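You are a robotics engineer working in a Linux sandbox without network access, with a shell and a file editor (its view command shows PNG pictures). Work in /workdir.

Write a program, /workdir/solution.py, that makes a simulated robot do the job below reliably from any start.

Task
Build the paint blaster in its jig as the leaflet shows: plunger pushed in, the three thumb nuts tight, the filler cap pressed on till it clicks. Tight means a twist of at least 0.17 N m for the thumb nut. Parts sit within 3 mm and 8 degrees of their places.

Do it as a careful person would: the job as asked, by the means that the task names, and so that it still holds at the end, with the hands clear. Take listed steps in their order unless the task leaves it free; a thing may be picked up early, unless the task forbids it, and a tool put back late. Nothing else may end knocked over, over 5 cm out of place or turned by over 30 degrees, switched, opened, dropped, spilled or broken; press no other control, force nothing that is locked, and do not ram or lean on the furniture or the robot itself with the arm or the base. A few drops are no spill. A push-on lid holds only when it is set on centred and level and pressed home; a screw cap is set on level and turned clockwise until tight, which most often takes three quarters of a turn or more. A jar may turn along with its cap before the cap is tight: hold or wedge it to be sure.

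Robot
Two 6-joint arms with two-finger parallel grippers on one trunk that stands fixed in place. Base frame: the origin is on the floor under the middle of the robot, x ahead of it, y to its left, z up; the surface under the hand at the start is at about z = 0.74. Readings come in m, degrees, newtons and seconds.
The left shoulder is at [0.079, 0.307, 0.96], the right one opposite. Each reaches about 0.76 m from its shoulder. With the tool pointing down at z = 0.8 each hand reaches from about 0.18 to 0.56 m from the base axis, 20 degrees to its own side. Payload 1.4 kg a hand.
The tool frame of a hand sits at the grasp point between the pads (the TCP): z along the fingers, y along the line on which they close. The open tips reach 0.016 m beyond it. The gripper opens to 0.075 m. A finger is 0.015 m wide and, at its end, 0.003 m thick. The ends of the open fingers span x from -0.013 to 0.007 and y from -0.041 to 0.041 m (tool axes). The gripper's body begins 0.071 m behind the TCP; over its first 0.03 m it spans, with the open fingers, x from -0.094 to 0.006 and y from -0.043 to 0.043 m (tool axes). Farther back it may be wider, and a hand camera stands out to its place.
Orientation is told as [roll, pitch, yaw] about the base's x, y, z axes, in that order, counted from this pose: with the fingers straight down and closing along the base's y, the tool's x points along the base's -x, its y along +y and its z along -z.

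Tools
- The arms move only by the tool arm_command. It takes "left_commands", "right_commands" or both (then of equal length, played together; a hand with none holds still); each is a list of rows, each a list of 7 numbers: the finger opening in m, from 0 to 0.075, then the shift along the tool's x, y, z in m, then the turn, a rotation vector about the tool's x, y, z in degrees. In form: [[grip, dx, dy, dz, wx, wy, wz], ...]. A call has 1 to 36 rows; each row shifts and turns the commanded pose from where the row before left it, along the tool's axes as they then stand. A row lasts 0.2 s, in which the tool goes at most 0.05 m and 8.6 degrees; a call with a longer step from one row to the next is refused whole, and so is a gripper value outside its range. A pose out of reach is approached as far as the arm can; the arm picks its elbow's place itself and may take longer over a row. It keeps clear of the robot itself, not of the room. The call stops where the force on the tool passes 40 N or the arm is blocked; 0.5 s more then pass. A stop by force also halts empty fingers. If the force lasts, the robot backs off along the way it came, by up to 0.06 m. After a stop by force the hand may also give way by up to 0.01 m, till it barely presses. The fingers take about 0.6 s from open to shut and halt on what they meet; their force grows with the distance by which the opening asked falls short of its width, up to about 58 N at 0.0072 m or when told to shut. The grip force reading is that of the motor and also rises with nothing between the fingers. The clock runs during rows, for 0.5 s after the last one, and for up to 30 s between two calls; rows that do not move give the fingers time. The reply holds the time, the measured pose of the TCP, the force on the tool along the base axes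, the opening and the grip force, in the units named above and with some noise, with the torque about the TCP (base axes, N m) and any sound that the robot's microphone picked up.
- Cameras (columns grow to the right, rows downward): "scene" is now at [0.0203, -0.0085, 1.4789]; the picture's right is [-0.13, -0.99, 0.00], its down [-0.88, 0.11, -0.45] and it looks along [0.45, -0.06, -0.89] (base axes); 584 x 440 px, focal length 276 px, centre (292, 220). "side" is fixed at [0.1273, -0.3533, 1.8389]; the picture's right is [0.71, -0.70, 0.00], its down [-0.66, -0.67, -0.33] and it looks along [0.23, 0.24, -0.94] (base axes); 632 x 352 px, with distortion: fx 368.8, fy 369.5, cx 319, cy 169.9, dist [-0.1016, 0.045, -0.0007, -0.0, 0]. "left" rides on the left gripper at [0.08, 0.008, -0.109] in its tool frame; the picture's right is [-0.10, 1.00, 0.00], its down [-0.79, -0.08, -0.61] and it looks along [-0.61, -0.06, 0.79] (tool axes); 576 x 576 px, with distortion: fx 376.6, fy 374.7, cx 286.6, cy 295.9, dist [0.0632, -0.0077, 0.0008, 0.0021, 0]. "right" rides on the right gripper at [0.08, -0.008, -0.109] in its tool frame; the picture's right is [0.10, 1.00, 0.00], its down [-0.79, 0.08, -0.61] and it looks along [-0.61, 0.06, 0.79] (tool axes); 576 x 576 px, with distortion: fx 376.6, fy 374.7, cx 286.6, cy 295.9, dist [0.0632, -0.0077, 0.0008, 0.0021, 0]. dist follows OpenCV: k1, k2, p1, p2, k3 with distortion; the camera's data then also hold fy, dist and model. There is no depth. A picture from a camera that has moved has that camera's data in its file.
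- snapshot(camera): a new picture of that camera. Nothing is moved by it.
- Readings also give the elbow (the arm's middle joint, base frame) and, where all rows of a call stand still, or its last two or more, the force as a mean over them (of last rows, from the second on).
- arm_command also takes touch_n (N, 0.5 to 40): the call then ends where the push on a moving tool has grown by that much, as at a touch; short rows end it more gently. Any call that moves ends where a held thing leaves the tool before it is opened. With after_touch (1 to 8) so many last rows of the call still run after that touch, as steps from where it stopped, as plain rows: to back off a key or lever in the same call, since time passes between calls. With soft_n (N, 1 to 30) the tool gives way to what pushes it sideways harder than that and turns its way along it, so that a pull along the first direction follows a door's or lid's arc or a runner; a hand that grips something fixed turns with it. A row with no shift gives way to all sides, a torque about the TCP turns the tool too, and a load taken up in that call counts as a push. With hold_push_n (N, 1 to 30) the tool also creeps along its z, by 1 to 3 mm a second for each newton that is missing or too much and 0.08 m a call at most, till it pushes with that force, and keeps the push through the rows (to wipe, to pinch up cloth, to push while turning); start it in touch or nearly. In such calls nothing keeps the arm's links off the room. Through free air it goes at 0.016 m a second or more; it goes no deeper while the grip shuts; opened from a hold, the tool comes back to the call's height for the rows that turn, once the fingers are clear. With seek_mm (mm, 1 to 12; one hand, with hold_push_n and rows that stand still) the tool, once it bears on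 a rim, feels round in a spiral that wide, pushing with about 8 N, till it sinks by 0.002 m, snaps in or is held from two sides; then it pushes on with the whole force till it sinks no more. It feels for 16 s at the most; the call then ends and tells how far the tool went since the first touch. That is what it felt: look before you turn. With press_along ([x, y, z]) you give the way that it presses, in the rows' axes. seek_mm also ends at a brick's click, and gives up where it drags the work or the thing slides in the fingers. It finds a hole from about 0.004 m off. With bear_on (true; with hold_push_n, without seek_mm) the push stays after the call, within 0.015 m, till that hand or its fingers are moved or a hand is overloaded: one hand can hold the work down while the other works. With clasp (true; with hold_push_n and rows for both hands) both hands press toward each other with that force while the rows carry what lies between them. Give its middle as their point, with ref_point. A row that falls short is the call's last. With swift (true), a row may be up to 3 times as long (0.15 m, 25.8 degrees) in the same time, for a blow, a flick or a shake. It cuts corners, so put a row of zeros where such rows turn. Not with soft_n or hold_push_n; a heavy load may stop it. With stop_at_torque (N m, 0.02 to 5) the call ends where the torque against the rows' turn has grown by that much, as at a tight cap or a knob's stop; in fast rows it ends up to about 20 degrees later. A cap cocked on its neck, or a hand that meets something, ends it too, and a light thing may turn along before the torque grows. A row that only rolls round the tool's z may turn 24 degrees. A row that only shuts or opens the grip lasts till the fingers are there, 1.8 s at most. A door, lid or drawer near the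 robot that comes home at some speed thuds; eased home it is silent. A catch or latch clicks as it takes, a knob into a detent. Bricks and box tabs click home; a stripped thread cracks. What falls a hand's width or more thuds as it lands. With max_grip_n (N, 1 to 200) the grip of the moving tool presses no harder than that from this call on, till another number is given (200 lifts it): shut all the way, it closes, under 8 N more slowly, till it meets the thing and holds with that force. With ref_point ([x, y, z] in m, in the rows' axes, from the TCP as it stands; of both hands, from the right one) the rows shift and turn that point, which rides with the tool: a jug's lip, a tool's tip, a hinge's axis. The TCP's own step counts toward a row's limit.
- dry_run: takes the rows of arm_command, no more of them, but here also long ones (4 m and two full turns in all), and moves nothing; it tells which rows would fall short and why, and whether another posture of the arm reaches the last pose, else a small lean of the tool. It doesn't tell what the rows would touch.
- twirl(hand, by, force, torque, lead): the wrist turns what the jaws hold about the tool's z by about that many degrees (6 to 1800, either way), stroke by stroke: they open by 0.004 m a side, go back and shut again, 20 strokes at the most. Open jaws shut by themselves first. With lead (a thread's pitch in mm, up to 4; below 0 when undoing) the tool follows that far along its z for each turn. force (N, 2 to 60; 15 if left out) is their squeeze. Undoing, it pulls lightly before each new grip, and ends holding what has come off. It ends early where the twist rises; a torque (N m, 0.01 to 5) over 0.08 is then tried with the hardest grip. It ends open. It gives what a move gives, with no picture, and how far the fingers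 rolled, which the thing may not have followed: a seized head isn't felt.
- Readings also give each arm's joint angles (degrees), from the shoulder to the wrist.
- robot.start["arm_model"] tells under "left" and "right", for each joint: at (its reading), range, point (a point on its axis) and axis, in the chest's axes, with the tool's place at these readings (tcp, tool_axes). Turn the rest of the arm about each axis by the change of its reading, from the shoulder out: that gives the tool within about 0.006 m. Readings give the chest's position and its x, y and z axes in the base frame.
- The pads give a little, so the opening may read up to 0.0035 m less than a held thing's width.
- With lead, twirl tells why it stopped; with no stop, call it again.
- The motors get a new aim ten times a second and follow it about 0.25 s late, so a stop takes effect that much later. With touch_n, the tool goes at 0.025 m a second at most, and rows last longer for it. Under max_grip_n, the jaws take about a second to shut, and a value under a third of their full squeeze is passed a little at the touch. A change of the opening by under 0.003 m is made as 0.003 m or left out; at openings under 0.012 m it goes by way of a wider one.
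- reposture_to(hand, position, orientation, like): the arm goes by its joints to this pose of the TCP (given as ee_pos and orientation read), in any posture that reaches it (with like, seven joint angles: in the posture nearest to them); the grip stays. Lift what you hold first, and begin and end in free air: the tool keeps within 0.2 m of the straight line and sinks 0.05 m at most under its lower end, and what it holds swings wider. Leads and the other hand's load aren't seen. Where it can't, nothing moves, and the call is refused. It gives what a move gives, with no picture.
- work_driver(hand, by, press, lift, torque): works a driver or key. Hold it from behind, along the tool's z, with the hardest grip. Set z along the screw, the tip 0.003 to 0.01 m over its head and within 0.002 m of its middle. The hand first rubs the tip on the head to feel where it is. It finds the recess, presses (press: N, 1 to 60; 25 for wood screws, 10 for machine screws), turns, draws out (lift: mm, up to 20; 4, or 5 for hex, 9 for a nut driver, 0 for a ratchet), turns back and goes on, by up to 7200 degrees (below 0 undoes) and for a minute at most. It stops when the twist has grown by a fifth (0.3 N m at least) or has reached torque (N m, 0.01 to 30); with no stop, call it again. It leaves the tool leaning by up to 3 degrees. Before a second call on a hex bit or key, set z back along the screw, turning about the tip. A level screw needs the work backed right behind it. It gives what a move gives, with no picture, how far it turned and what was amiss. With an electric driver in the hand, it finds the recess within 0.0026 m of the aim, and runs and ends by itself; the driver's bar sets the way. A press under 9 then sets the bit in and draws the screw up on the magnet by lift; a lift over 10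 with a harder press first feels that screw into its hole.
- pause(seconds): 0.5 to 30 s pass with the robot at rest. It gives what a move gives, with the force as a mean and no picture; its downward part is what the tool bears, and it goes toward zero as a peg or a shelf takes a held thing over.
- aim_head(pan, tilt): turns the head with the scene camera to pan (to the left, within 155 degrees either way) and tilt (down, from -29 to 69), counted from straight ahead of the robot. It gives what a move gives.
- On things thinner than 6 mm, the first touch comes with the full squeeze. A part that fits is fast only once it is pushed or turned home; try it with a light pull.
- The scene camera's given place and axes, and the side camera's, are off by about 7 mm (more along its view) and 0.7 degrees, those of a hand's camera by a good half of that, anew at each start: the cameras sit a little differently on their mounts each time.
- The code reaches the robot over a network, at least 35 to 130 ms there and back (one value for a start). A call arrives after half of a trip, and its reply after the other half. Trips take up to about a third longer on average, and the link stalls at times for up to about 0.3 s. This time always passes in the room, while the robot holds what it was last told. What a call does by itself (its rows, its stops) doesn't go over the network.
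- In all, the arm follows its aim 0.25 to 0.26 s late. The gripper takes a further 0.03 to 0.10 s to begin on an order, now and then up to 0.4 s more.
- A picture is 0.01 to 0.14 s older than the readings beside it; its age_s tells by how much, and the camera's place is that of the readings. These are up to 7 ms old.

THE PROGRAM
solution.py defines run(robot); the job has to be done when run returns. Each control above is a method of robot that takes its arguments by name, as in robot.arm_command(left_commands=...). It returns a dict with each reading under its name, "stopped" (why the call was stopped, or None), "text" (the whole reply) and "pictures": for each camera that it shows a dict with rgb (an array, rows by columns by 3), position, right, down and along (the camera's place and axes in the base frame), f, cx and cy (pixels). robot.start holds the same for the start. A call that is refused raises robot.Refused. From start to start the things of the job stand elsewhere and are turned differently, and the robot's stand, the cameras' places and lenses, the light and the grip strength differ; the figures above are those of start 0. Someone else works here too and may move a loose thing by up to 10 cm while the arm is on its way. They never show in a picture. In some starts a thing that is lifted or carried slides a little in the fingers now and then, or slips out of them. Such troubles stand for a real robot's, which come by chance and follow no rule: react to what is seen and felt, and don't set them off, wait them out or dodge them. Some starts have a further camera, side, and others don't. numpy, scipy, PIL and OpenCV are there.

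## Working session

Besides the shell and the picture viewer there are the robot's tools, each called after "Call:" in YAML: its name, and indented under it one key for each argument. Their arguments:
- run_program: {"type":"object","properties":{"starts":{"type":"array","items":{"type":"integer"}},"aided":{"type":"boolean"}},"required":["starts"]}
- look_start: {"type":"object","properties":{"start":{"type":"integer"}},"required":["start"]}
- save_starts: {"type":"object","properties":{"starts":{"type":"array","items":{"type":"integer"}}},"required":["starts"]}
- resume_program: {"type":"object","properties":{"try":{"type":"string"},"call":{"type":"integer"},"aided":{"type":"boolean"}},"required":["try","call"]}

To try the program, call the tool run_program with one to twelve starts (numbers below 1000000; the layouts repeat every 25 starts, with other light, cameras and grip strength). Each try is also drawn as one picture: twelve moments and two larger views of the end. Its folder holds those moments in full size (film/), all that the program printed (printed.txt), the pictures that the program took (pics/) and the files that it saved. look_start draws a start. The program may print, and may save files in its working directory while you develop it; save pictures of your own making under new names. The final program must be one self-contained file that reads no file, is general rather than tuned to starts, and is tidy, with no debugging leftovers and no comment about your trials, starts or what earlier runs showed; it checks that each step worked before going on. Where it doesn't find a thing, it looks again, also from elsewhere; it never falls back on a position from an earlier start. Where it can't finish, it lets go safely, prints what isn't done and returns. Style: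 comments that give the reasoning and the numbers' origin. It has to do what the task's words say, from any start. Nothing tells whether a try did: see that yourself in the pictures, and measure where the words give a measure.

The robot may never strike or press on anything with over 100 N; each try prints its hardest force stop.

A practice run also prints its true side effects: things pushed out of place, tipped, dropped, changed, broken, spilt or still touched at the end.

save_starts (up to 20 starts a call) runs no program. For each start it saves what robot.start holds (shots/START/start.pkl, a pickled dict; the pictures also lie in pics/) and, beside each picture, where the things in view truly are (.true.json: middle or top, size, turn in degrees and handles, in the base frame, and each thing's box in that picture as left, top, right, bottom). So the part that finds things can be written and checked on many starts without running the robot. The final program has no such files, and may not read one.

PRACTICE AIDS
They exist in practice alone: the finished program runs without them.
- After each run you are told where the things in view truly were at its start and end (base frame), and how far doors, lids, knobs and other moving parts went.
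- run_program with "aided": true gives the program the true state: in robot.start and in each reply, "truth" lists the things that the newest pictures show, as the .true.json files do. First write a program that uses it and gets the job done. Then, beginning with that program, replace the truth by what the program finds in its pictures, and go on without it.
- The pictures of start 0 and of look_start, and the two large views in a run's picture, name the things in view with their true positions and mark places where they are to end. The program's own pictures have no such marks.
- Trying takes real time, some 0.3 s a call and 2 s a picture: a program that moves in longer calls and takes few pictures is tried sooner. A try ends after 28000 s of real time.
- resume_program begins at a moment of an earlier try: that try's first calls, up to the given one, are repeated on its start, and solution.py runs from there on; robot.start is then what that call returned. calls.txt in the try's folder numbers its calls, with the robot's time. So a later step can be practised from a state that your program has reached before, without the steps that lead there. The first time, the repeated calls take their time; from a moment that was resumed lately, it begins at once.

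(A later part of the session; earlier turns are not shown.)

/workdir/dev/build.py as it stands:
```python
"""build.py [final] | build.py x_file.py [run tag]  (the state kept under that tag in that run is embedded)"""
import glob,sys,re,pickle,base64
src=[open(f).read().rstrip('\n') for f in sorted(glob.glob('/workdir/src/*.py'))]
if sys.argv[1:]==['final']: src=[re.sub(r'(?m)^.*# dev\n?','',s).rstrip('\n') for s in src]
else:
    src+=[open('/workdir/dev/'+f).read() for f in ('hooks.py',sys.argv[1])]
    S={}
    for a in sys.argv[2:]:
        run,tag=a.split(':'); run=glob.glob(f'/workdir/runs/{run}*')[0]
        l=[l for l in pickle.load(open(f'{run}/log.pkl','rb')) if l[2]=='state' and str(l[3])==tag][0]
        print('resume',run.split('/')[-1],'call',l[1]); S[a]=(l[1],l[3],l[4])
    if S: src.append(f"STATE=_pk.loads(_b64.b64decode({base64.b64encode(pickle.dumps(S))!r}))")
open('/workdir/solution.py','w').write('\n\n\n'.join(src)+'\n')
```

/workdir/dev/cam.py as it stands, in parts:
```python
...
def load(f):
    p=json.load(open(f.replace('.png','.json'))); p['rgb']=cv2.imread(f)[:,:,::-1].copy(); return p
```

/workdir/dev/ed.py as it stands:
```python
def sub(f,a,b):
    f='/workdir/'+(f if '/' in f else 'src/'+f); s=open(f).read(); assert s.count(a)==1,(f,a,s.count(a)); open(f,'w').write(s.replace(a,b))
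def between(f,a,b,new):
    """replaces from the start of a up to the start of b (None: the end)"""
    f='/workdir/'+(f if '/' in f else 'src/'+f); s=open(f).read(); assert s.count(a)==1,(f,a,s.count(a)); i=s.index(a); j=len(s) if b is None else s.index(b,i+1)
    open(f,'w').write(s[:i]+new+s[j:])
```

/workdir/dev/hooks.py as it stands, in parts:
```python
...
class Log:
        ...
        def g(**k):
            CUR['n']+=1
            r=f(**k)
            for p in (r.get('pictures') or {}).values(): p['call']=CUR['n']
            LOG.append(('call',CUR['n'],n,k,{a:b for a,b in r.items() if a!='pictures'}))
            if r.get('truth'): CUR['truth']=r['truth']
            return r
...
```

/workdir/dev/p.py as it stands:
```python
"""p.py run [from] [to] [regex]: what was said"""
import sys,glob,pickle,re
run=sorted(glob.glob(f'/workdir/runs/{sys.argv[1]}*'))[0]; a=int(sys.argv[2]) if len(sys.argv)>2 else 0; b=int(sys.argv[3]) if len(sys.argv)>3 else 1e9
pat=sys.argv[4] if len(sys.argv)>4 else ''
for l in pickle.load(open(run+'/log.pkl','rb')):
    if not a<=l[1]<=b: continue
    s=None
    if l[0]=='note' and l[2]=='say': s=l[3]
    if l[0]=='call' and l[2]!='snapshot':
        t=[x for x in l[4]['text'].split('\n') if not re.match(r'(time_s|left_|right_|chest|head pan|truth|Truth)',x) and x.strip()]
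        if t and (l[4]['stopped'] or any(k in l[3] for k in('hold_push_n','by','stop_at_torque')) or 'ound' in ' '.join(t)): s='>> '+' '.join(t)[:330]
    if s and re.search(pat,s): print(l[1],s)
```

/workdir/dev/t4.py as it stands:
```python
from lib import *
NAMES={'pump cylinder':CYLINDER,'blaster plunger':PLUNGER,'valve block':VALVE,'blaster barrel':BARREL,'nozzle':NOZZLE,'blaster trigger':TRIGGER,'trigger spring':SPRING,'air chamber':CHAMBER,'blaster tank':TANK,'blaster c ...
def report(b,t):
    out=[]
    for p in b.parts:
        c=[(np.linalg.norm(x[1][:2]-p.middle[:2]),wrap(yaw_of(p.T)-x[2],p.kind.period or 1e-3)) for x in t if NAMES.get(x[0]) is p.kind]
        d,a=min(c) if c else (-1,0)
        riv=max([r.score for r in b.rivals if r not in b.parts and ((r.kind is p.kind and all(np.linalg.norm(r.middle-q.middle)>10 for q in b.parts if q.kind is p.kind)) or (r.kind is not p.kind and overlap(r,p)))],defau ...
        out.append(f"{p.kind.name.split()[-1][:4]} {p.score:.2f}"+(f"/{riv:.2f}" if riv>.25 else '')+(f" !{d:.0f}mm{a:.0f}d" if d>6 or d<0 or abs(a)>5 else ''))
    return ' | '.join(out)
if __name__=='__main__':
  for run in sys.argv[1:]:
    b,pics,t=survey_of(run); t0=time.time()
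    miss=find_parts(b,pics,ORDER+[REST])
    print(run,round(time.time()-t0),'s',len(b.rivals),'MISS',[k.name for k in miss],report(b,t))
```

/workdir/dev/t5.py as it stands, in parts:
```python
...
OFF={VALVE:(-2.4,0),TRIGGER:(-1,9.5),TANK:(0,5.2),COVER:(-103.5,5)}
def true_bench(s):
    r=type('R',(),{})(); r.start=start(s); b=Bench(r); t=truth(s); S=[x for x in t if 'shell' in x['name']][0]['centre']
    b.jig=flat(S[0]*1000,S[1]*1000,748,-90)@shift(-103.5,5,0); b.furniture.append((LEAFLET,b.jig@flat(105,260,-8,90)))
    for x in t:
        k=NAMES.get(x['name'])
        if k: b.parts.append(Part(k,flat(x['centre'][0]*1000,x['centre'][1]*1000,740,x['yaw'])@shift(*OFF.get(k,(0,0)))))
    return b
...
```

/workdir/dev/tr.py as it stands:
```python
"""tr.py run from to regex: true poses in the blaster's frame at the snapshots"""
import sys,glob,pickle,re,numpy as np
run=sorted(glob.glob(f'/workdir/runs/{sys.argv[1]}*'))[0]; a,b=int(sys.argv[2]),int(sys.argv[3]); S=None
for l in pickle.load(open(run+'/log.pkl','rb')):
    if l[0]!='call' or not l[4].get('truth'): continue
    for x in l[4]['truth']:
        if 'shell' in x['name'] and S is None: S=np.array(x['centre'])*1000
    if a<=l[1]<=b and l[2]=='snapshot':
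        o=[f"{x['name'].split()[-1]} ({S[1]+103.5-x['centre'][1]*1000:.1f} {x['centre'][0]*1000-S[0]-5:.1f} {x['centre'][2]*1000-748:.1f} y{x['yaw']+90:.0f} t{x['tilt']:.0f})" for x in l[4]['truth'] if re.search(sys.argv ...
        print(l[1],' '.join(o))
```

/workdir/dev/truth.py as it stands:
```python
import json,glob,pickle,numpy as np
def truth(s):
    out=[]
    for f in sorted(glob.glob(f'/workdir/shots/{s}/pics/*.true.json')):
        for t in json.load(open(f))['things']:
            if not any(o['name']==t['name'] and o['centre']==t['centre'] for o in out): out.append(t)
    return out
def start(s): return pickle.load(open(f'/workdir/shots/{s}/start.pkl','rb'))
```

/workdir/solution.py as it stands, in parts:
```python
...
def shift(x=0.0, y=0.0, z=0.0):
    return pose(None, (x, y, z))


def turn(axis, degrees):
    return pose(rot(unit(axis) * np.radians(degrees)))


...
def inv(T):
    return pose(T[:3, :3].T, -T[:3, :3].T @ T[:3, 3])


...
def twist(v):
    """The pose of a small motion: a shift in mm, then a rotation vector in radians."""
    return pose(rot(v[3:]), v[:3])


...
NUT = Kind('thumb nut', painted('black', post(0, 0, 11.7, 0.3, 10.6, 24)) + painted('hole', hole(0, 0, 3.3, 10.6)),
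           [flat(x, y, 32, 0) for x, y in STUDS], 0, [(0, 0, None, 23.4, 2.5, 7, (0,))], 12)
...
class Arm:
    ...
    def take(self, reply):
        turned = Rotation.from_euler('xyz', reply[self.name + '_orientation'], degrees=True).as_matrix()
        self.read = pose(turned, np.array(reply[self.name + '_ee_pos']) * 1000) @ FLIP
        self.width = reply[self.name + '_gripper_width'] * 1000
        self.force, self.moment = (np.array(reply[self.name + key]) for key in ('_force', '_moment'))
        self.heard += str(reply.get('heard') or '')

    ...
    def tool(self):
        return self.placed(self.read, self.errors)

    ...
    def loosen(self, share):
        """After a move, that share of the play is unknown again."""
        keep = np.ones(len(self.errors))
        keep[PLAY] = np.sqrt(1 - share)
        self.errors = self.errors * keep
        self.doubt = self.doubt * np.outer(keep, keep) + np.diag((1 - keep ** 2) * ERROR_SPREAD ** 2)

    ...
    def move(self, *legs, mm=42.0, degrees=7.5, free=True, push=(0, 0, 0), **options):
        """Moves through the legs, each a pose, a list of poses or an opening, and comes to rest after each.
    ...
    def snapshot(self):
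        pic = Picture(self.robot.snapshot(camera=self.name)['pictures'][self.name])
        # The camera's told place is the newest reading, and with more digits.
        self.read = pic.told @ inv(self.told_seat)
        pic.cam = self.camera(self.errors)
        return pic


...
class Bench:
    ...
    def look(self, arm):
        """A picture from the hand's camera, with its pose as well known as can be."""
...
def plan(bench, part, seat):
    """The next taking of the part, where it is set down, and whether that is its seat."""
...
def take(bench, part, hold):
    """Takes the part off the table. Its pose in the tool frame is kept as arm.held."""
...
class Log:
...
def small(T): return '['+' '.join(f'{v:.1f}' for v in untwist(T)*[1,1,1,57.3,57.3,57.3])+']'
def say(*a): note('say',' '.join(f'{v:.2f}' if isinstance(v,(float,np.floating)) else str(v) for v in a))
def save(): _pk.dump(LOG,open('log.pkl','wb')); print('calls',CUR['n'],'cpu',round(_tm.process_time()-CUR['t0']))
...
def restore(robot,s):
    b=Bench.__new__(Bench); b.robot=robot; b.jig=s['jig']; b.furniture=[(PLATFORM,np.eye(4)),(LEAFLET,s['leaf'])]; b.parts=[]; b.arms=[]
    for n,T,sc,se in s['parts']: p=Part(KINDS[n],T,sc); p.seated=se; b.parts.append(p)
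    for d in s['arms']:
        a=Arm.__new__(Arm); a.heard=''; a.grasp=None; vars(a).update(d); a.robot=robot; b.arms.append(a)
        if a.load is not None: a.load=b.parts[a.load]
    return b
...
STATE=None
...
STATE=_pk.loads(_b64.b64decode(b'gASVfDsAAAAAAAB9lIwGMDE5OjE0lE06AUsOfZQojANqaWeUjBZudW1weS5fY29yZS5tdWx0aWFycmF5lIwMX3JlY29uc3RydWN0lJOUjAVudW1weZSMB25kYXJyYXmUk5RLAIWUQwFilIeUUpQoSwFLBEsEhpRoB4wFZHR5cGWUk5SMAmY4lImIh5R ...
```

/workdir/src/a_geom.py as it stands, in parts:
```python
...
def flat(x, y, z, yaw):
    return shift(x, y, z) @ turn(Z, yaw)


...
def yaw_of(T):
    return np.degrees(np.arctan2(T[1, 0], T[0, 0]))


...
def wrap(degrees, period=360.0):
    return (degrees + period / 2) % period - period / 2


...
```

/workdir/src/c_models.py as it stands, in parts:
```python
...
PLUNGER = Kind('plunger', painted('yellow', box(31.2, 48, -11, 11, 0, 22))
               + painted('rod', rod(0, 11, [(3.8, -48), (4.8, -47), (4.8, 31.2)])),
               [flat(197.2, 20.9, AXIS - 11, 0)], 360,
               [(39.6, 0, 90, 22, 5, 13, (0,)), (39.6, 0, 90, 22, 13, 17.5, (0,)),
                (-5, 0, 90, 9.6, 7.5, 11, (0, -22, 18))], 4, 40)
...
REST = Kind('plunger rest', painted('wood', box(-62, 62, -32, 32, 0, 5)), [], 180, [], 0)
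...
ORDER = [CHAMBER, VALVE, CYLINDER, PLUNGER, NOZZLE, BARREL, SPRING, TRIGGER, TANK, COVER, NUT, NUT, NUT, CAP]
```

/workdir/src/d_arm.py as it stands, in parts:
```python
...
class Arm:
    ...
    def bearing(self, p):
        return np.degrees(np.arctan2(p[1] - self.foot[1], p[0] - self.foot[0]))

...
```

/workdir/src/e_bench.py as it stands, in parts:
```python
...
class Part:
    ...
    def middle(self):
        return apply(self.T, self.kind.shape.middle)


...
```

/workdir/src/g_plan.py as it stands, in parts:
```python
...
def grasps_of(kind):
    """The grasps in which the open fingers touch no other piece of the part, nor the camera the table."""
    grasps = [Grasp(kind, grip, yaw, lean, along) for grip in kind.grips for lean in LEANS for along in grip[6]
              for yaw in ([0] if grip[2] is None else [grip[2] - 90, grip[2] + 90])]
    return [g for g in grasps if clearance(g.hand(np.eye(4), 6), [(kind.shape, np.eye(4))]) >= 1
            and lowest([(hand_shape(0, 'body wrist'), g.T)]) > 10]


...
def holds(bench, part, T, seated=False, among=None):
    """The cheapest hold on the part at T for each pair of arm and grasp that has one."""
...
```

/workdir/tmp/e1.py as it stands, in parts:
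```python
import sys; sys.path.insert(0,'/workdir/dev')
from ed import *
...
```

Call:
resume_program:
  try: "019_start13"
  call: 314
  aided: true

```text
start 13: the program ran to its end; ended at 900 s after 62 calls; force stops 0; side effects: none; picture: runs/021_start13/film.png
truly, at the start (base frame, m): pump cylinder middle [0.403, -0.362, 0.754], turned 110.0 degrees; blaster plunger middle [0.561, 0.262, 0.749], turned -85.0 degrees; valve block middle [0.578, -0.181, 0.753], turned 136.0 degrees; blaster barrel middle [0.226, -0.29, 0.748], turned -133.0 degrees; nozzle middle [0.485, -0.207, 0.749], turned -100.0 degrees; blaster trigger middle [0.294, -0.26, 0.746], turned 180.0 degrees; trigger spring middle [0.442, 0.249, 0.746], turned -97.0 degrees; air chamber middle [0.253, -0.021, 0.753], turned -119.0 degrees; blaster tank middle [0.571, 0.131, 0.761], turned 155.0 degrees; blaster cover middle [0.288, 0.412, 0.754], turned -115.0 degrees; filler cap middle [0.386, -0.159, 0.746], turned -28.0 degrees; thumb nut middle [0.571, 0.027, 0.745], turned -149.0 degrees; thumb nut middle [0.398, -0.239, 0.745], turned -64.0 degrees; thumb nut middle [0.267, -0.158, 0.745], turned -144.0 degrees; studded blaster shell middle [0.375, 0.066, 0.771], turned -90.0 degrees
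truly, at the end (base frame, m): blaster plunger middle [0.402, -0.028, 0.765], turned -90.0 degrees; blaster barrel middle [0.226, -0.29, 0.748], turned -133.0 degrees; blaster trigger middle [0.385, 0.112, 0.765], turned -88.0 degrees; blaster tank middle [0.474, 0.07, 0.769], turned -90.0 degrees; blaster cover middle [0.376, 0.067, 0.779], turned -90.0 degrees; filler cap middle [0.386, -0.159, 0.746], turned -28.0 degrees; thumb nut middle [0.415, -0.035, 0.788], turned -93.0 degrees; thumb nut middle [0.398, -0.239, 0.745], turned -64.0 degrees; thumb nut middle [0.267, -0.158, 0.745], turned -144.0 degrees; plunger rest middle [0.5, 0.415, 0.745], turned -90.0 degrees
FAILED thumb nut Again('stopped in row 20 (left hand): the held thing left the tool; the commanded pose is now the measured one')
calls 376 cpu 5
```

```bash
cd /workdir; python dev/p.py 021 326 420 | cut -c1-200; python dev/tr.py 021 326 420 nut | cut -c1-60
```

```text
327 held 0.63 [-0.5 0.1 -0.0 -0.0 -0.0 -0.1] 0.63 [-0.5 0.1 -0.0 -0.0 -0.0 -0.1] 24.10 True
329 held 0.59 [-0.1 0.1 0.0 0.0 -0.0 -0.0] 0.59 [-0.1 0.1 0.0 0.0 -0.0 -0.0] 24.10 True
329 off [2.5 1.5 1.0 0.3 -0.1 0.1]
331 held 0.58 [-0.1 0.1 0.0 0.0 -0.0 0.0] 0.58 [-0.1 0.1 0.0 0.0 -0.0 0.0] 24.10 True
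331 off [-1.1 -0.2 -1.5 -0.1 0.3 -0.1]
333 held 0.62 [-0.1 0.1 0.0 0.0 -0.0 -0.0] 0.63 [-0.1 0.1 0.0 0.0 -0.0 -0.0] 24.10 True
333 off [0.7 -1.7 1.5 -0.2 -0.1 -0.1]
334 down [1.1 -0.6 3.5 -0.1 -0.0 0.0] [ 2.1 -3.7  1.8]
335 down [0.9 -0.9 2.6 -0.2 -0.2 -0.0] [-0.7 -0.5  2.4]
336 ring 2 [0.4 1.0 -0.5 0.1 0.4 0.3] [ 2.7 -3.7  0.2]
337 first [-0.2 -2.8 7.1 -1.0 -0.4 -59.9] [-4.5  4.5  1.5] [-0.12 -0.2   0.02]
338 pull [2.3 -3.2 8.9 -0.7 -1.0 -59.7] [ 0.2 -0.2 -2.6] [-0.05  0.02 -0.05]
340 nut 0 [0.0 -0.9 -0.9 -0.3 -0.1 -59.9] [-1.7  0.6  0.4] [-0.01 -0.01  0.02] 0.03 24.50
342 nut 1 [-0.9 -1.1 -0.6 -0.2 0.0 -59.9] [ 0.7 -0.6 -0.1] [0.08 0.09 0.01] 0.01 24.50
343 nut 2 [-1.2 -0.7 -0.8 -0.3 0.3 -59.6] [-4.6  3.5 -0.9] [-0.08 -0.14  0.01] 0.04 24.50
344 nut 3 [-1.0 -0.3 -0.5 -0.2 0.3 -59.9] [ 0.4  0.2 -0.6] [-0.03  0.   -0.04] -0.04 24.10
345 nut 4 [-0.2 -0.9 -0.7 -0.3 0.1 -59.8] [-1.2  1.4  0.4] [-0.01 -0.03  0.  ] 0.01 23.80
347 nut 5 [-0.7 0.2 -0.6 -0.2 0.3 -59.8] [ 1.4 -0.9  0.1] [0.1  0.08 0.05] 0.04 23.80
348 nut 6 [-0.3 0.0 -0.6 -0.2 0.0 -59.7] [ 0.1  0.1 -0.1] [0.03 0.03 0.  ] -0.00 23.80
349 nut 7 [-0.1 0.1 -0.5 -0.3 0.1 -59.8] [0.7 0.4 1.4] [ 0.   -0.01  0.02] 0.02 24.10
350 nut 8 [-0.4 0.5 -0.9 -0.2 0.4 -59.8] [-4.5  3.4 -0.8] [ 0.   -0.14  0.08] 0.12 24.10
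352 nut 9 [0.5 0.1 -0.5 -0.1 0.1 -59.9] [ 1.7 -0.1  0.9] [-0.04  0.01  0.01] -0.00 23.80
353 nut 10 [0.8 -1.5 -0.2 -0.1 -0.1 -60.1] [ 2.2 -1.1 -1.7] [-0.08  0.07 -0.05] -0.06 23.80
354 nut 11 [0.1 -0.6 -1.0 -0.1 0.2 -60.1] [-2.   1.4 -1.2] [0.03 0.01 0.03] 0.04 23.80
355 nut 12 [0.3 -1.2 -0.9 -0.3 0.1 -60.1] [-1.   0.7 -0.8] [-0.09  0.01  0.  ] 0.01 24.10
357 nut 13 [0.4 -0.6 -0.6 -0.2 0.0 -60.1] [-2.2  0.7 -1.5] [-0.1  -0.03  0.01] 0.02 23.80
358 nut 14 [-0.0 -0.3 -0.7 -0.2 0.0 -60.0] [-0.3  0.6  0. ] [-0.06  0.05 -0.01] -0.01 24.10
359 nut 15 [0.4 -0.8 -0.9 -0.4 -0.1 -60.1] [-2.9  1.9  0.4] [-0.1  -0.13  0.01] 0.03 23.80
360 nut 16 [0.7 -1.8 -0.1 0.1 0.1 -59.8] [ 4.  -3.6 -1.9] [ 0.08  0.26 -0.03] -0.05 23.80
362 nut 17 [0.8 -3.9 -0.6 -0.8 -0.2 -60.0] [-3.9  3.3  0.2] [-0.09 -0.02  0.  ] 0.01 24.50
363 nut 18 [1.8 -2.8 0.3 -0.7 -0.5 -59.9] [ 4.6 -3.8  0.1] [0.09 0.17 0.11] 0.09 24.50
364 nut 19 [1.5 -3.8 -0.5 -0.9 -0.4 -60.1] [-3.3  1.5 -0.2] [-0.08 -0.03  0.04] 0.05 24.50
365 nut 20 [1.7 -2.6 -0.0 -0.6 -0.3 -60.0] [ 4.2 -3.4  0.7] [0.07 0.21 0.05] 0.03 24.50
367 nut 21 [0.4 -1.7 0.3 -0.4 -0.1 -59.8] [ 3.6 -3.2  1. ] [ 0.01  0.12 -0.04] -0.06 24.50
368 nut 22 [1.1 -3.1 0.2 -0.6 -0.5 -60.1] [ 0.9 -2.1 -1.1] [-0.01  0.01  0.05] 0.05 24.50
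369 nut 23 [-1.0 -0.5 -0.4 -0.6 0.4 -59.7] [ 1.1 -0.6 -1. ] [0.01 0.08 0.05] 0.04 24.50
370 nut 24 [4.7 -7.1 1.0 -0.8 -1.3 -60.5] [ 0.2 -3.5 -0.1] [0.   0.07 0.06] 0.06 24.10
372 nut 25 [1.4 -3.2 -0.1 -0.8 -0.6 -60.1] [-0.1 -0.4 -0.8] [0.01 0.06 0.  ] 0.00 24.50
373 >> left joints allow a turn about the tool's z of: [50.0, -180.0] stopped in row 20 (left hand): the held thing left the tool; the commanded pose is now the measured one
373 FAILED thumb nut Again('stopped in row 20 (left hand): the held thing left the tool; the commanded pose is now the measured one')
327 nut (208.5 32.0 76.0 y0 t1) nut (409.5 18.0 -3.0 y26 t0)
329 nut (204.5 37.0 54.0 y0 t0) nut (409.5 18.0 -3.0 y26 t0)
331 nut (207.5 34.0 51.0 y0 t0) nut (409.5 18.0 -3.0 y26 t0)
333 nut (208.5 36.0 55.0 y0 t1) nut (409.5 18.0 -3.0 y26 t0)
341 nut (205.5 34.0 45.0 y121 t0) nut (409.5 18.0 -3.0 y26 t
346 nut (206.5 34.0 44.0 y15 t0) nut (409.5 18.0 -3.0 y26 t0
351 nut (205.5 35.0 42.0 y256 t0) nut (409.5 18.0 -3.0 y26 t
356 nut (206.5 34.0 41.0 y135 t0) nut (409.5 18.0 -3.0 y26 t
361 nut (206.5 34.0 40.0 y16 t0) nut (409.5 18.0 -3.0 y26 t0
366 nut (205.5 34.0 40.0 y1 t0) nut (409.5 18.0 -3.0 y26 t0)
371 nut (205.5 34.0 41.0 y-2 t0) nut (409.5 18.0 -3.0 y26 t0
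```

```bash
cd /workdir; cat > dev/x_nut.py <<'EOF'
def run(robot):
    robot=Log(robot)
    try:
        n,tag,s=list(STATE.values())[0]; CUR['n']=N0; b=restore(robot,s); arm=b.arms[0]
        for r in ROWS: arm.aim=arm.aim@twist(np.r_[np.array(r[1:4])*1000,np.radians(r[4:])])
        arm.take(robot.start); arm.opening=0; part=[p for p in b.parts if p.kind is NUT][0]
        h=plan(b,part,b.jig@NUT.seats[1])[1]; T=h.T; arm.load=part; arm.held=inv(h.grasp.T); arm.loosen(1); arm.doubt=arm.doubt*3
        b.look(arm); b.look(arm)
        say('at',small(inv(T)@arm.tool@arm.held))
        def arc(z,a,c,n=13): return [shift(z=z)@T@turn(Z,x)@inv(arm.held) for x in np.linspace(a,c,n)]
        def felt(): return (arm.moment+np.cross(arm.tool[:3,3]-T[:3,3],arm.force)/1000)[2]
        at=-60
        for grip in (20,30,42,58,58):
            arm.move(37,arc(3,at,60),0,degrees=24,free=False,swift=True,max_grip_n=grip)
            say('start',grip,small(inv(T)@arm.tool@arm.held),arm.force,arm.moment,felt(),arm.width)
            at=60
            for k in range(8):
                arm.move(arc(3,at,at-15,3),free=False); at-=15
                e=inv(T)@arm.tool@arm.held
                say('grip',grip,small(e),arm.force,arm.moment,felt(),arm.width,arm.heard)
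                arm.snapshot()
                if np.linalg.norm(e[:2,3])>5: break
    finally: save()
EOF
python dev/build.py x_nut.py 019:14; python - <<'EOF'
import pickle
L=pickle.load(open('/workdir/runs/021_start13/log.pkl','rb'))
rows=[r for l in L if l[0]=='call' and l[1]<=360 and l[2]=='arm_command' for r in l[3].get('left_commands',[])]
open('/workdir/solution.py','a').write(f'N0=360\nROWS={rows}\n')
print([ (l[1],l[4]['time_s']) for l in L if l[0]=='call' and 350<l[1]<356 and 'time_s' in l[4]])
EOF
```

```text
resume 019_start13 call 314
[(352, 781.9), (353, 788.4), (354, 794.8), (355, 801.3)]
```

Call:
resume_program:
  try: "021_start13"
  call: 360
  aided: true

```text
start 13: the program ran to its end; ended at 915 s after 63 calls; force stops 0; side effects: squirt nut0 is still touched; picture: runs/022_start13/film.png
truly, at the start (base frame, m): pump cylinder middle [0.403, -0.362, 0.754], turned 110.0 degrees; blaster plunger middle [0.561, 0.262, 0.749], turned -85.0 degrees; valve block middle [0.578, -0.181, 0.753], turned 136.0 degrees; blaster barrel middle [0.226, -0.29, 0.748], turned -133.0 degrees; nozzle middle [0.485, -0.207, 0.749], turned -100.0 degrees; blaster trigger middle [0.294, -0.26, 0.746], turned 180.0 degrees; trigger spring middle [0.442, 0.249, 0.746], turned -97.0 degrees; air chamber middle [0.253, -0.021, 0.753], turned -119.0 degrees; blaster tank middle [0.571, 0.131, 0.761], turned 155.0 degrees; blaster cover middle [0.288, 0.412, 0.754], turned -115.0 degrees; filler cap middle [0.386, -0.159, 0.746], turned -28.0 degrees; thumb nut middle [0.571, 0.027, 0.745], turned -149.0 degrees; thumb nut middle [0.398, -0.239, 0.745], turned -64.0 degrees; thumb nut middle [0.267, -0.158, 0.745], turned -144.0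 degrees; studded blaster shell middle [0.375, 0.066, 0.771], turned -90.0 degrees
truly, at the end (base frame, m): blaster plunger middle [0.4, -0.025, 0.765], turned -91.0 degrees; blaster barrel middle [0.226, -0.29, 0.748], turned -133.0 degrees; blaster trigger middle [0.385, 0.112, 0.765], turned -92.0 degrees; blaster tank middle [0.474, 0.069, 0.769], turned -90.0 degrees; blaster cover middle [0.375, 0.067, 0.779], turned -91.0 degrees; filler cap middle [0.386, -0.159, 0.746], turned -28.0 degrees; thumb nut middle [0.413, -0.036, 0.788], turned -169.0 degrees; thumb nut middle [0.398, -0.239, 0.745], turned -64.0 degrees; thumb nut middle [0.267, -0.158, 0.745], turned -144.0 degrees; studded blaster shell middle [0.375, 0.067, 0.771], turned -90.0 degrees; blaster leaflet middle [0.743, 0.036, 0.873], turned -91.0 degrees
calls 423 cpu 3
```

```bash
cd /workdir; python dev/p.py 022 326 520 | cut -c1-200 > tmp/l1; python dev/tr.py 022 326 520 nut | cut -c1-40 | awk '{print $1-1,$3,$4,$5,$6}' > tmp/l2; awk 'NR==FNR{a[$1]=$0;next}{print $0, "|", a[$1]}' tmp/l2 tmp/l1
```

```text
362 at [-1.9 2.4 1.7 0.2 0.2 -59.7] | 
363 start 20 [1.4 1.0 2.3 0.6 -0.2 59.8] [-0.2  0.   1.1] [ 0.04 -0.07 -0.02] -0.02 23.80 | 
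364 grip 20 [0.6 0.2 2.1 0.3 -0.2 45.6] [-0.2 -1.3  2.1] [0.09 0.05 0.08] 0.09 23.80  | 364 (206.5 33.0 40.0 y2
366 grip 20 [1.4 0.5 1.9 -0.1 -0.3 31.0] [ 0.2 -0.4 -0.2] [0.04 0.03 0.16] 0.16 23.80  | 366 (206.5 33.0 40.0 y-7
368 grip 20 [4.1 0.6 1.9 0.1 -0.6 15.7] [-0.9  1.  -1.1] [-0.06 -0.05  0.08] 0.08 23.80  | 368 (206.5 33.0 40.0 y-7
370 grip 20 [6.7 -2.1 2.1 -0.0 -1.2 0.9] [ 0.4 -0.4  0.1] [-0.07  0.09  0.04] 0.04 23.80  | 370 (206.5 33.0 40.0 y-7
372 start 30 [1.1 1.4 2.5 0.8 -0.2 60.0] [ 1.  -1.9  1. ] [-0.02 -0.02  0.02] 0.03 23.80 | 
373 grip 30 [1.8 0.5 1.8 0.2 -0.5 46.0] [-0.7 -0.7  0.1] [-0.02  0.06  0.1 ] 0.10 24.10  | 373 (207.5 33.0 40.0 y-14
375 grip 30 [1.9 0.7 1.6 0.0 -0.2 31.6] [-1.1  1.  -0.3] [-0.11 -0.06  0.22] 0.22 23.40  | 375 (207.5 33.0 40.0 y-15
377 grip 30 [2.5 0.1 1.7 -0.1 -0.4 16.7] [-1.5  1.1  0.1] [-0.13  0.01  0.24] 0.24 23.40  | 377 (207.5 33.0 40.0 y-28
379 grip 30 [2.4 -1.2 1.6 -0.2 -0.2 2.0] [-2.6 -0.4  0.5] [-0.06  0.    0.33] 0.33 23.40  | 379 (206.5 33.0 40.0 y-41
381 grip 30 [1.1 -1.7 1.6 -0.4 0.4 -13.8] [-3.   3.3  1.6] [-0.06  0.    0.23] 0.23 23.80  | 381 (206.5 33.0 40.0 y-46
383 grip 30 [1.2 -1.3 1.6 -0.3 0.5 -29.2] [-2.4  0.8 -1. ] [-0.05 -0.12  0.16] 0.17 23.40  | 383 (206.5 33.0 40.0 y-47
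385 grip 30 [-1.0 -0.7 1.8 -0.6 0.7 -43.7] [-2.4  0.2  0.9] [ 0.   -0.01  0.18] 0.19 23.80  | 385 (206.5 33.0 40.0 y-47
387 grip 30 [-1.0 -0.4 2.1 -0.2 0.7 -59.4] [-0.6 -0.5 -1.7] [-0.03 -0.1   0.04] 0.04 23.40  | 387 (206.5 33.0 40.0 y-47
389 start 42 [-0.0 1.1 3.0 0.7 -0.0 59.8] [ 0.6 -0.8  1.7] [ 0.15 -0.02  0.08] 0.08 23.40 | 
390 grip 42 [0.0 -0.3 2.1 -0.2 -0.2 46.7] [-1.7  0.1  1.3] [0.09 0.06 0.39] 0.39 23.80  | 390 (205.5 33.0 40.0 y-48
392 grip 42 [2.9 1.6 2.3 0.2 -0.5 30.9] [ 0.6 -1.7  0.8] [0.11 0.05 0.15] 0.15 23.40  | 392 (205.5 33.0 40.0 y-48
394 grip 42 [4.2 1.1 2.3 0.1 -0.8 17.1] [-0.5 -0.2 -0.2] [ 0.09 -0.03  0.35] 0.35 23.80  | 394 (205.5 33.0 40.0 y-48
396 grip 42 [6.8 -1.1 2.5 -0.1 -1.0 0.7] [ 1.2 -1.4  1. ] [0.05 0.1  0.13] 0.13 23.10  | 396 (205.5 33.0 40.0 y-48
398 start 58 [1.7 1.0 2.2 0.8 -0.3 59.8] [-0.6  0.4  1.1] [-0.17 -0.07 -0.03] -0.03 23.10 | 
399 grip 58 [1.8 0.2 1.4 0.1 -0.6 47.0] [-3.6  4.2  0.1] [-0.29 -0.19  0.11] 0.09 23.40  | 399 (206.5 33.0 40.0 y-56
401 grip 58 [2.5 1.9 2.3 -0.2 -0.7 32.8] [ 1.2 -1.8 -1.3] [-0.03  0.04  0.38] 0.38 23.40  | 401 (206.5 33.0 40.0 y-68
403 grip 58 [2.9 -0.5 1.7 -0.2 -0.5 17.3] [-0.8 -0.2  0.4] [0.03 0.03 0.39] 0.39 23.80  | 403 (206.5 33.0 40.0 y-73
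405 grip 58 [5.6 -0.8 1.8 -0.2 -0.8 1.8] [-2.6  1.  -0.1] [ 0.05 -0.07  0.35] 0.35 23.10  | 405 (206.5 33.0 40.0 y-73
407 start 58 [0.8 1.2 2.2 0.8 -0.2 60.0] [-0.8  2.  -0.1] [-0.14 -0.14  0.05] 0.04 23.40 | 
408 grip 58 [1.0 -0.5 2.1 -0.2 -0.3 47.1] [-0.3 -0.7  1.4] [-0.05  0.02  0.38] 0.38 23.80  | 408 (206.5 33.0 40.0 y-74
410 grip 58 [3.3 0.8 1.9 -0.0 -0.6 31.8] [-2.1  0.8  1.7] [0.07 0.04 0.28] 0.28 23.10  | 410 (206.5 33.0 40.0 y-74
412 grip 58 [4.0 -0.8 1.7 -0.2 -0.6 17.4] [-2.2  1.8 -1.1] [-0.03 -0.03  0.3 ] 0.29 23.80  | 412 (206.5 33.0 40.0 y-75
414 grip 58 [2.4 -0.5 1.6 -0.1 -0.1 1.4] [ 0.  -1.2  0.6] [ 0.02 -0.03  0.22] 0.22 23.40  | 414 (206.5 33.0 40.0 y-75
416 grip 58 [-0.1 -0.5 2.3 -0.7 0.6 -12.6] [ 0.7 -1.7 -1.4] [-0.12  0.    0.3 ] 0.30 23.80  | 416 (206.5 33.0 40.0 y-77
418 grip 58 [-1.0 -0.4 2.5 -0.1 0.7 -28.9] [-2.3  2.3 -1.3] [-0.05  0.08  0.18] 0.19 23.40  | 418 (206.5 33.0 40.0 y-77
420 grip 58 [-1.8 -0.2 2.1 -0.6 1.3 -42.5] [ 1.3 -1.7  1.4] [0.14 0.14 0.37] 0.37 23.40  | 420 (206.5 33.0 40.0 y-79
422 grip 58 [-1.2 0.3 1.9 -0.4 1.3 -59.2] [-3.8  1.9 -1.4] [-0.05 -0.12  0.12] 0.14 23.40  | 422 (206.5 33.0 40.0 y-79
```

```bash
cd /workdir
cd dev; (python t5.py "range(0,13)" > ../tmp/t5a & python t5.py "range(13,25)" > ../tmp/t5b; wait); cat ../tmp/t5a ../tmp/t5b
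```

```text
0 10 cha:R28 blo:R10 cyl:R20>R0 plu:FAIL the plu noz:R0 bar:R0 spr:R41 tri:R41>R10 tan:L10>R20 cov:L28 nut:R28 nut:R0 nut:R0 cap:R20
1 7 cha:R0 blo:R10 cyl:R-12 plu:FAIL the plu noz:R-24>R0 bar:R0 spr:L10 tri:FAIL the tri tan:FAIL the tan cov:FAIL the cov nut:R10 nut:R0 nut:R0 cap:R10
2 5 cha:R20 blo:R28 cyl:FAIL the pum plu:FAIL the plu noz:R10 bar:R20 spr:L20 tri:R20 tan:FAIL no hand cov:FAIL the cov nut:L35 nut:R10 nut:L20 cap:R28
3 6 cha:R0>L0 blo:R28>L10 cyl:R41 plu:FAIL the plu noz:L28 bar:R0>L28 spr:L10 tri:FAIL the tri tan:FAIL the tan cov:L10 nut:L10 nut:L35 nut:L28 cap:L28
4 8 cha:R20 blo:R0>L10 cyl:FAIL the pum plu:L41 noz:R35>R10 bar:R10 spr:L35>L10 tri:FAIL the tri tan:L35 cov:L10 nut:R0>L10 nut:R10 nut:R20 cap:R28
5 16 cha:R10 blo:R10 cyl:FAIL the pum plu:L35 noz:R-24>R0 bar:R0 spr:L28 tri:R46>L0 tan:L20 cov:L0 nut:L35 nut:R20 nut:R10 cap:R20
6 6 cha:R35 blo:R20 cyl:R0 plu:L28>R10 noz:R0 bar:R0 spr:L35>L10 tri:R10 tan:FAIL the tan cov:L0>L20 nut:L10 nut:R0 nut:R10 cap:R20
7 7 cha:R28 blo:R46>R10 cyl:R0>R0 plu:FAIL the plu noz:R0>R0 bar:R0 spr:L10 tri:R0>R10 tan:FAIL the tan cov:L0>L20 nut:R0>L10 nut:R28 nut:R10 cap:R20
8 7 cha:R28 blo:R20 cyl:FAIL the pum plu:L10>R20 noz:R10 bar:R10 spr:L46 tri:R20 tan:L35>L35 cov:L10 nut:L10 nut:R10 nut:R20 cap:R28
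9 15 cha:R0 blo:R10 cyl:R28>R0 plu:L46>R0 noz:R0>R0 bar:R0 spr:L10 tri:FAIL the tri tan:L41 cov:L20 nut:R10 nut:R0 nut:R0 cap:R-24
10 16 cha:R28 blo:R20 cyl:R0>R0 plu:L41>R10 noz:R0>R0 bar:R0>L0 spr:L10 tri:R0>L10 tan:L20 cov:L0 nut:L28 nut:FAIL the thu nut:R0>L0 cap:R28
11 7 cha:R20 blo:R20 cyl:R-24>R10 plu:L41(3.7) noz:R10 bar:FAIL the bar spr:L35 tri:R0>L0 tan:FAIL the tan cov:L10 nut:L20 nut:R10 nut:R20 cap:R28
12 8 cha:R10>L0 blo:R0>L10 cyl:R35 plu:FAIL the plu noz:L0>R28 bar:R0>L28 spr:FAIL the spr tri:FAIL the tri tan:FAIL the tan cov:L10 nut:R0>L10 nut:L35 nut:R0>L0 cap:FAIL the fil
13 17 cha:L-12 blo:R28 cyl:R0 plu:L20 noz:R0 bar:FAIL the bar spr:L10 tri:R20 tan:L20>L10 cov:L0>L0 nut:L28 nut:R0 nut:L10 cap:L28
14 5 cha:L20 blo:R10>L20 cyl:R20>R20 plu:FAIL the plu noz:R20 bar:R35 spr:FAIL the spr tri:FAIL the tri tan:FAIL no hand cov:L28 nut:L20 nut:R20 nut:R0>L0 cap:R35
15 31 cha:R10 blo:R10 cyl:R10>R0 plu:L28>R10 noz:R0>R0 bar:R0 spr:L10 tri:R20 tan:FAIL the tan cov:L0>L0 nut:R41 nut:L-24>R0 nut:R-24>R10 cap:R35
16 4 cha:R20 blo:R46>R20 cyl:R10 plu:FAIL the plu noz:R41>R10 bar:R46(1.4) spr:L20 tri:R20 tan:FAIL no hand cov:L35 nut:R0>L35 nut:R10 nut:R20 cap:R28
17 7 cha:R28 blo:L0 cyl:R20 plu:L35 noz:R0>R10 bar:R41 spr:L10 tri:L35>L0 tan:FAIL the tan cov:L0 nut:L10 nut:R10 nut:R20>L0 cap:R35
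18 5 cha:R20 blo:R20 cyl:R10>R10 plu:FAIL the plu noz:R10 bar:R41 spr:L41 tri:R20 tan:FAIL no hand cov:L35(1.3) nut:L35 nut:R10 nut:R20 cap:R28
19 8 cha:L28 blo:L35 cyl:R41>L0 plu:FAIL the plu noz:R20 bar:R0>L10 spr:L10 tri:L0 tan:L10(1.7) cov:L0 nut:L0 nut:R20 nut:R0>L0 cap:L28
20 8 cha:R0>L0 blo:R0>L10 cyl:FAIL the pum plu:FAIL the plu noz:R0>L20 bar:R35 spr:L10 tri:R35>L0 tan:L10>L20 cov:L-12 nut:L35 nut:R20 nut:L35 cap:L28
21 8 cha:L10 blo:R28 cyl:R20>R10 plu:FAIL the plu noz:R0>R10 bar:R20 spr:L28>L10 tri:FAIL the tri tan:L41 cov:L0 nut:L10 nut:R35 nut:L28 cap:R35
22 7 cha:R41>L0 blo:R0>L10 cyl:FAIL the pum plu:L41>R20 noz:FAIL the noz bar:R10>L28 spr:L10 tri:L0>L0 tan:FAIL the tan cov:L0 nut:L28 nut:R41 nut:L20 cap:R0>L28
23 9 cha:R28 blo:R28>R10 cyl:R28 plu:FAIL the plu noz:R10>R0 bar:R10 spr:L10 tri:R0>R10 tan:FAIL the tan cov:L0>L20 nut:R0>L10 nut:R0 nut:R10 cap:R28
24 8 cha:R10 blo:R10 cyl:R0>R0 plu:FAIL the plu noz:R0 bar:R0 spr:L28(1.9) tri:L10 tan:FAIL the tan cov:L0>L20 nut:L10 nut:R0 nut:R10 cap:R20
```

```bash
cd /workdir/dev; python - <<'EOF'
from ed import *
sub('dev/t5.py',"        if k: b.parts.append(Part(k,flat(x['centre'][0]*1000,x['centre'][1]*1000,740,x['yaw'])@shift(*OFF.get(k,(0,0)))))",
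"""        if k:
            T=flat(x['centre'][0]*1000,x['centre'][1]*1000,740,x['yaw'])@shift(*OFF.get(k,(0,0)))
            if k is PLUNGER: T=T@shift(z=x['centre'][2]*1000-740)@turn(Y,-4.5)@shift(z=-11)
            b.parts.append(Part(k,T))""")
EOF
cat > /workdir/tmp/q.py <<'EOF'
import sys; sys.path.insert(0,'/workdir/dev')
from t5 import *
for s in range(25):
    b=true_bench(s); out=[]
    for p in b.parts:
        if p.kind is REST: continue
        r,a=min((np.linalg.norm((p.middle-a.foot)[:2]),i) for i,a in enumerate(b.arms)); a=b.arms[a]
        others=[q for q in b.parts if q.kind is REST or ORDER.index(q.kind)>=ORDER.index(p.kind)]
        keep=b.parts; b.parts=others
        h=holds(b,p,p.T); b.parts=keep
        if not h or min(x.cost for x in h.values())>1.2: out.append(f"{p.kind.name.split()[-1][:5]} ({p.middle[0]:.0f},{p.middle[1]:.0f},{p.T[2,3]-740:.0f}) r{r:.0f} ax{wrap(yaw_of(p.T)-a.bearing(p.middle)):.0f} n{len(h)}")
    print(s,' | '.join(out),flush=True)
for k in dict.fromkeys(ORDER): print(k.name,len(grasps_of(k)),sorted({(k.grips.index(next(g for g in k.grips if g[3]==x.width)),x.lean) for x in grasps_of(k)}))
EOF
python /workdir/tmp/q.py
```

```text
0 
1 trigg (615,-312,0) r555 ax-13 n0
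2 cylin (600,-335,0) r541 ax76 n0
3 plung (725,449,-2) r682 ax96 n0 | trigg (549,-125,0) r520 ax179 n0 | tank (659,294,0) r599 ax-92 n0
4 cylin (614,-63,0) r603 ax-102 n0 | trigg (679,-372,0) r623 ax37 n0
5 cylin (579,-362,0) r522 ax84 n0
6 
7 plung (737,169,-2) r690 ax175 n0
8 cylin (735,-300,0) r675 ax-73 n0
9 plung (666,267,-2) r607 ax-124 n0
10 nut (222,-18,0) r325 ax100 n0
11 barre (649,-270,0) r590 ax-90 n0 | tank (591,168,0) r547 ax-98 n0
12 plung (697,380,-2) r642 ax95 n0 | trigg (671,131,0) r634 ax11 n0 | sprin (696,229,0) r640 ax152 n0 | tank (576,314,0) r516 ax-92 n0 | cap (691,-11,0) r694 ax-131 n0
13 
14 plung (730,439,-2) r684 ax-47 n0 | trigg (669,-62,0) r654 ax-160 n0 | sprin (680,106,0) r650 ax48 n0 | tank (584,216,0) r531 ax100 n1
15 tank (217,106,0) r250 ax-147 n0
16 
17 tank (598,173,0) r553 ax-80 n0
18 tank (664,-4,0) r673 ax-119 n0
19 plung (719,419,-2) r670 ax-48 n0
20 cylin (617,122,0) r585 ax-74 n0 | plung (744,395,-2) r691 ax-155 n0
21 trigg (652,-136,0) r615 ax19 n0
22 cylin (764,-224,0) r708 ax154 n0 | nozzl (659,13,0) r664 ax-61 n0 | tank (621,316,0) r561 ax82 n0
23 plung (601,180,-2) r554 ax93 n0 | tank (692,300,0) r632 ax-86 n0
24 tank (616,-53,0) r608 ax-65 n0
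air chamber 72 [(0, -24), (0, -12), (0, 0), (0, 10), (0, 20), (0, 28), (0, 35), (0, 41), (0, 46), (1, -24), (1, -12), (1, 0), (1, 10), (1, 20), (1, 28), (1, 35), (1, 41), (1, 46)]
valve block 34 [(0, -12), (0, 0), (0, 10), (0, 20), (0, 28), (0, 35), (0, 41), (0, 46), (1, -24), (1, -12), (1, 0), (1, 10), (1, 20), (1, 28), (1, 35), (1, 41), (1, 46)]
pump cylinder 82 [(0, -24), (0, -12), (0, 0), (0, 10), (0, 20), (0, 28), (0, 35), (0, 41), (0, 46)]
plunger 85 [(0, -24), (0, -12), (0, 0), (0, 10), (0, 20), (0, 28), (0, 35), (0, 41), (0, 46), (2, -24), (2, -12), (2, 0), (2, 10), (2, 20), (2, 28), (2, 35), (2, 41), (2, 46)]
nozzle 72 [(0, -24), (0, -12), (0, 0), (0, 10), (0, 20), (0, 28), (0, 35), (0, 41), (0, 46), (1, -24), (1, -12), (1, 0), (1, 10), (1, 20), (1, 28), (1, 35), (1, 41), (1, 46)]
barrel 54 [(0, -24), (0, -12), (0, 0), (0, 10), (0, 20), (0, 28), (0, 35), (0, 41), (0, 46)]
spring 36 [(0, -24), (0, -12), (0, 0), (0, 10), (0, 20), (0, 28), (0, 35), (0, 41), (0, 46), (1, -24), (1, -12), (1, 0), (1, 10), (1, 20), (1, 28), (1, 35), (1, 41), (1, 46)]
trigger 54 [(0, -24), (0, -12), (0, 0), (0, 10), (0, 20), (0, 28), (0, 35), (0, 41), (0, 46)]
tank 42 [(0, -24), (0, -12), (0, 0), (0, 10), (0, 20), (0, 28), (0, 35), (0, 41), (0, 46), (1, -24), (1, -12), (1, 0), (1, 10), (1, 20), (1, 28), (1, 35), (1, 41), (1, 46)]
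cover 54 [(0, -24), (0, -12), (0, 0), (0, 10), (0, 20), (0, 28), (0, 35), (0, 41), (0, 46)]
thumb nut 9 [(0, -24), (0, -12), (0, 0), (0, 10), (0, 20), (0, 28), (0, 35), (0, 41), (0, 46)]
filler cap 9 [(0, -24), (0, -12), (0, 0), (0, 10), (0, 20), (0, 28), (0, 35), (0, 41), (0, 46)]
```

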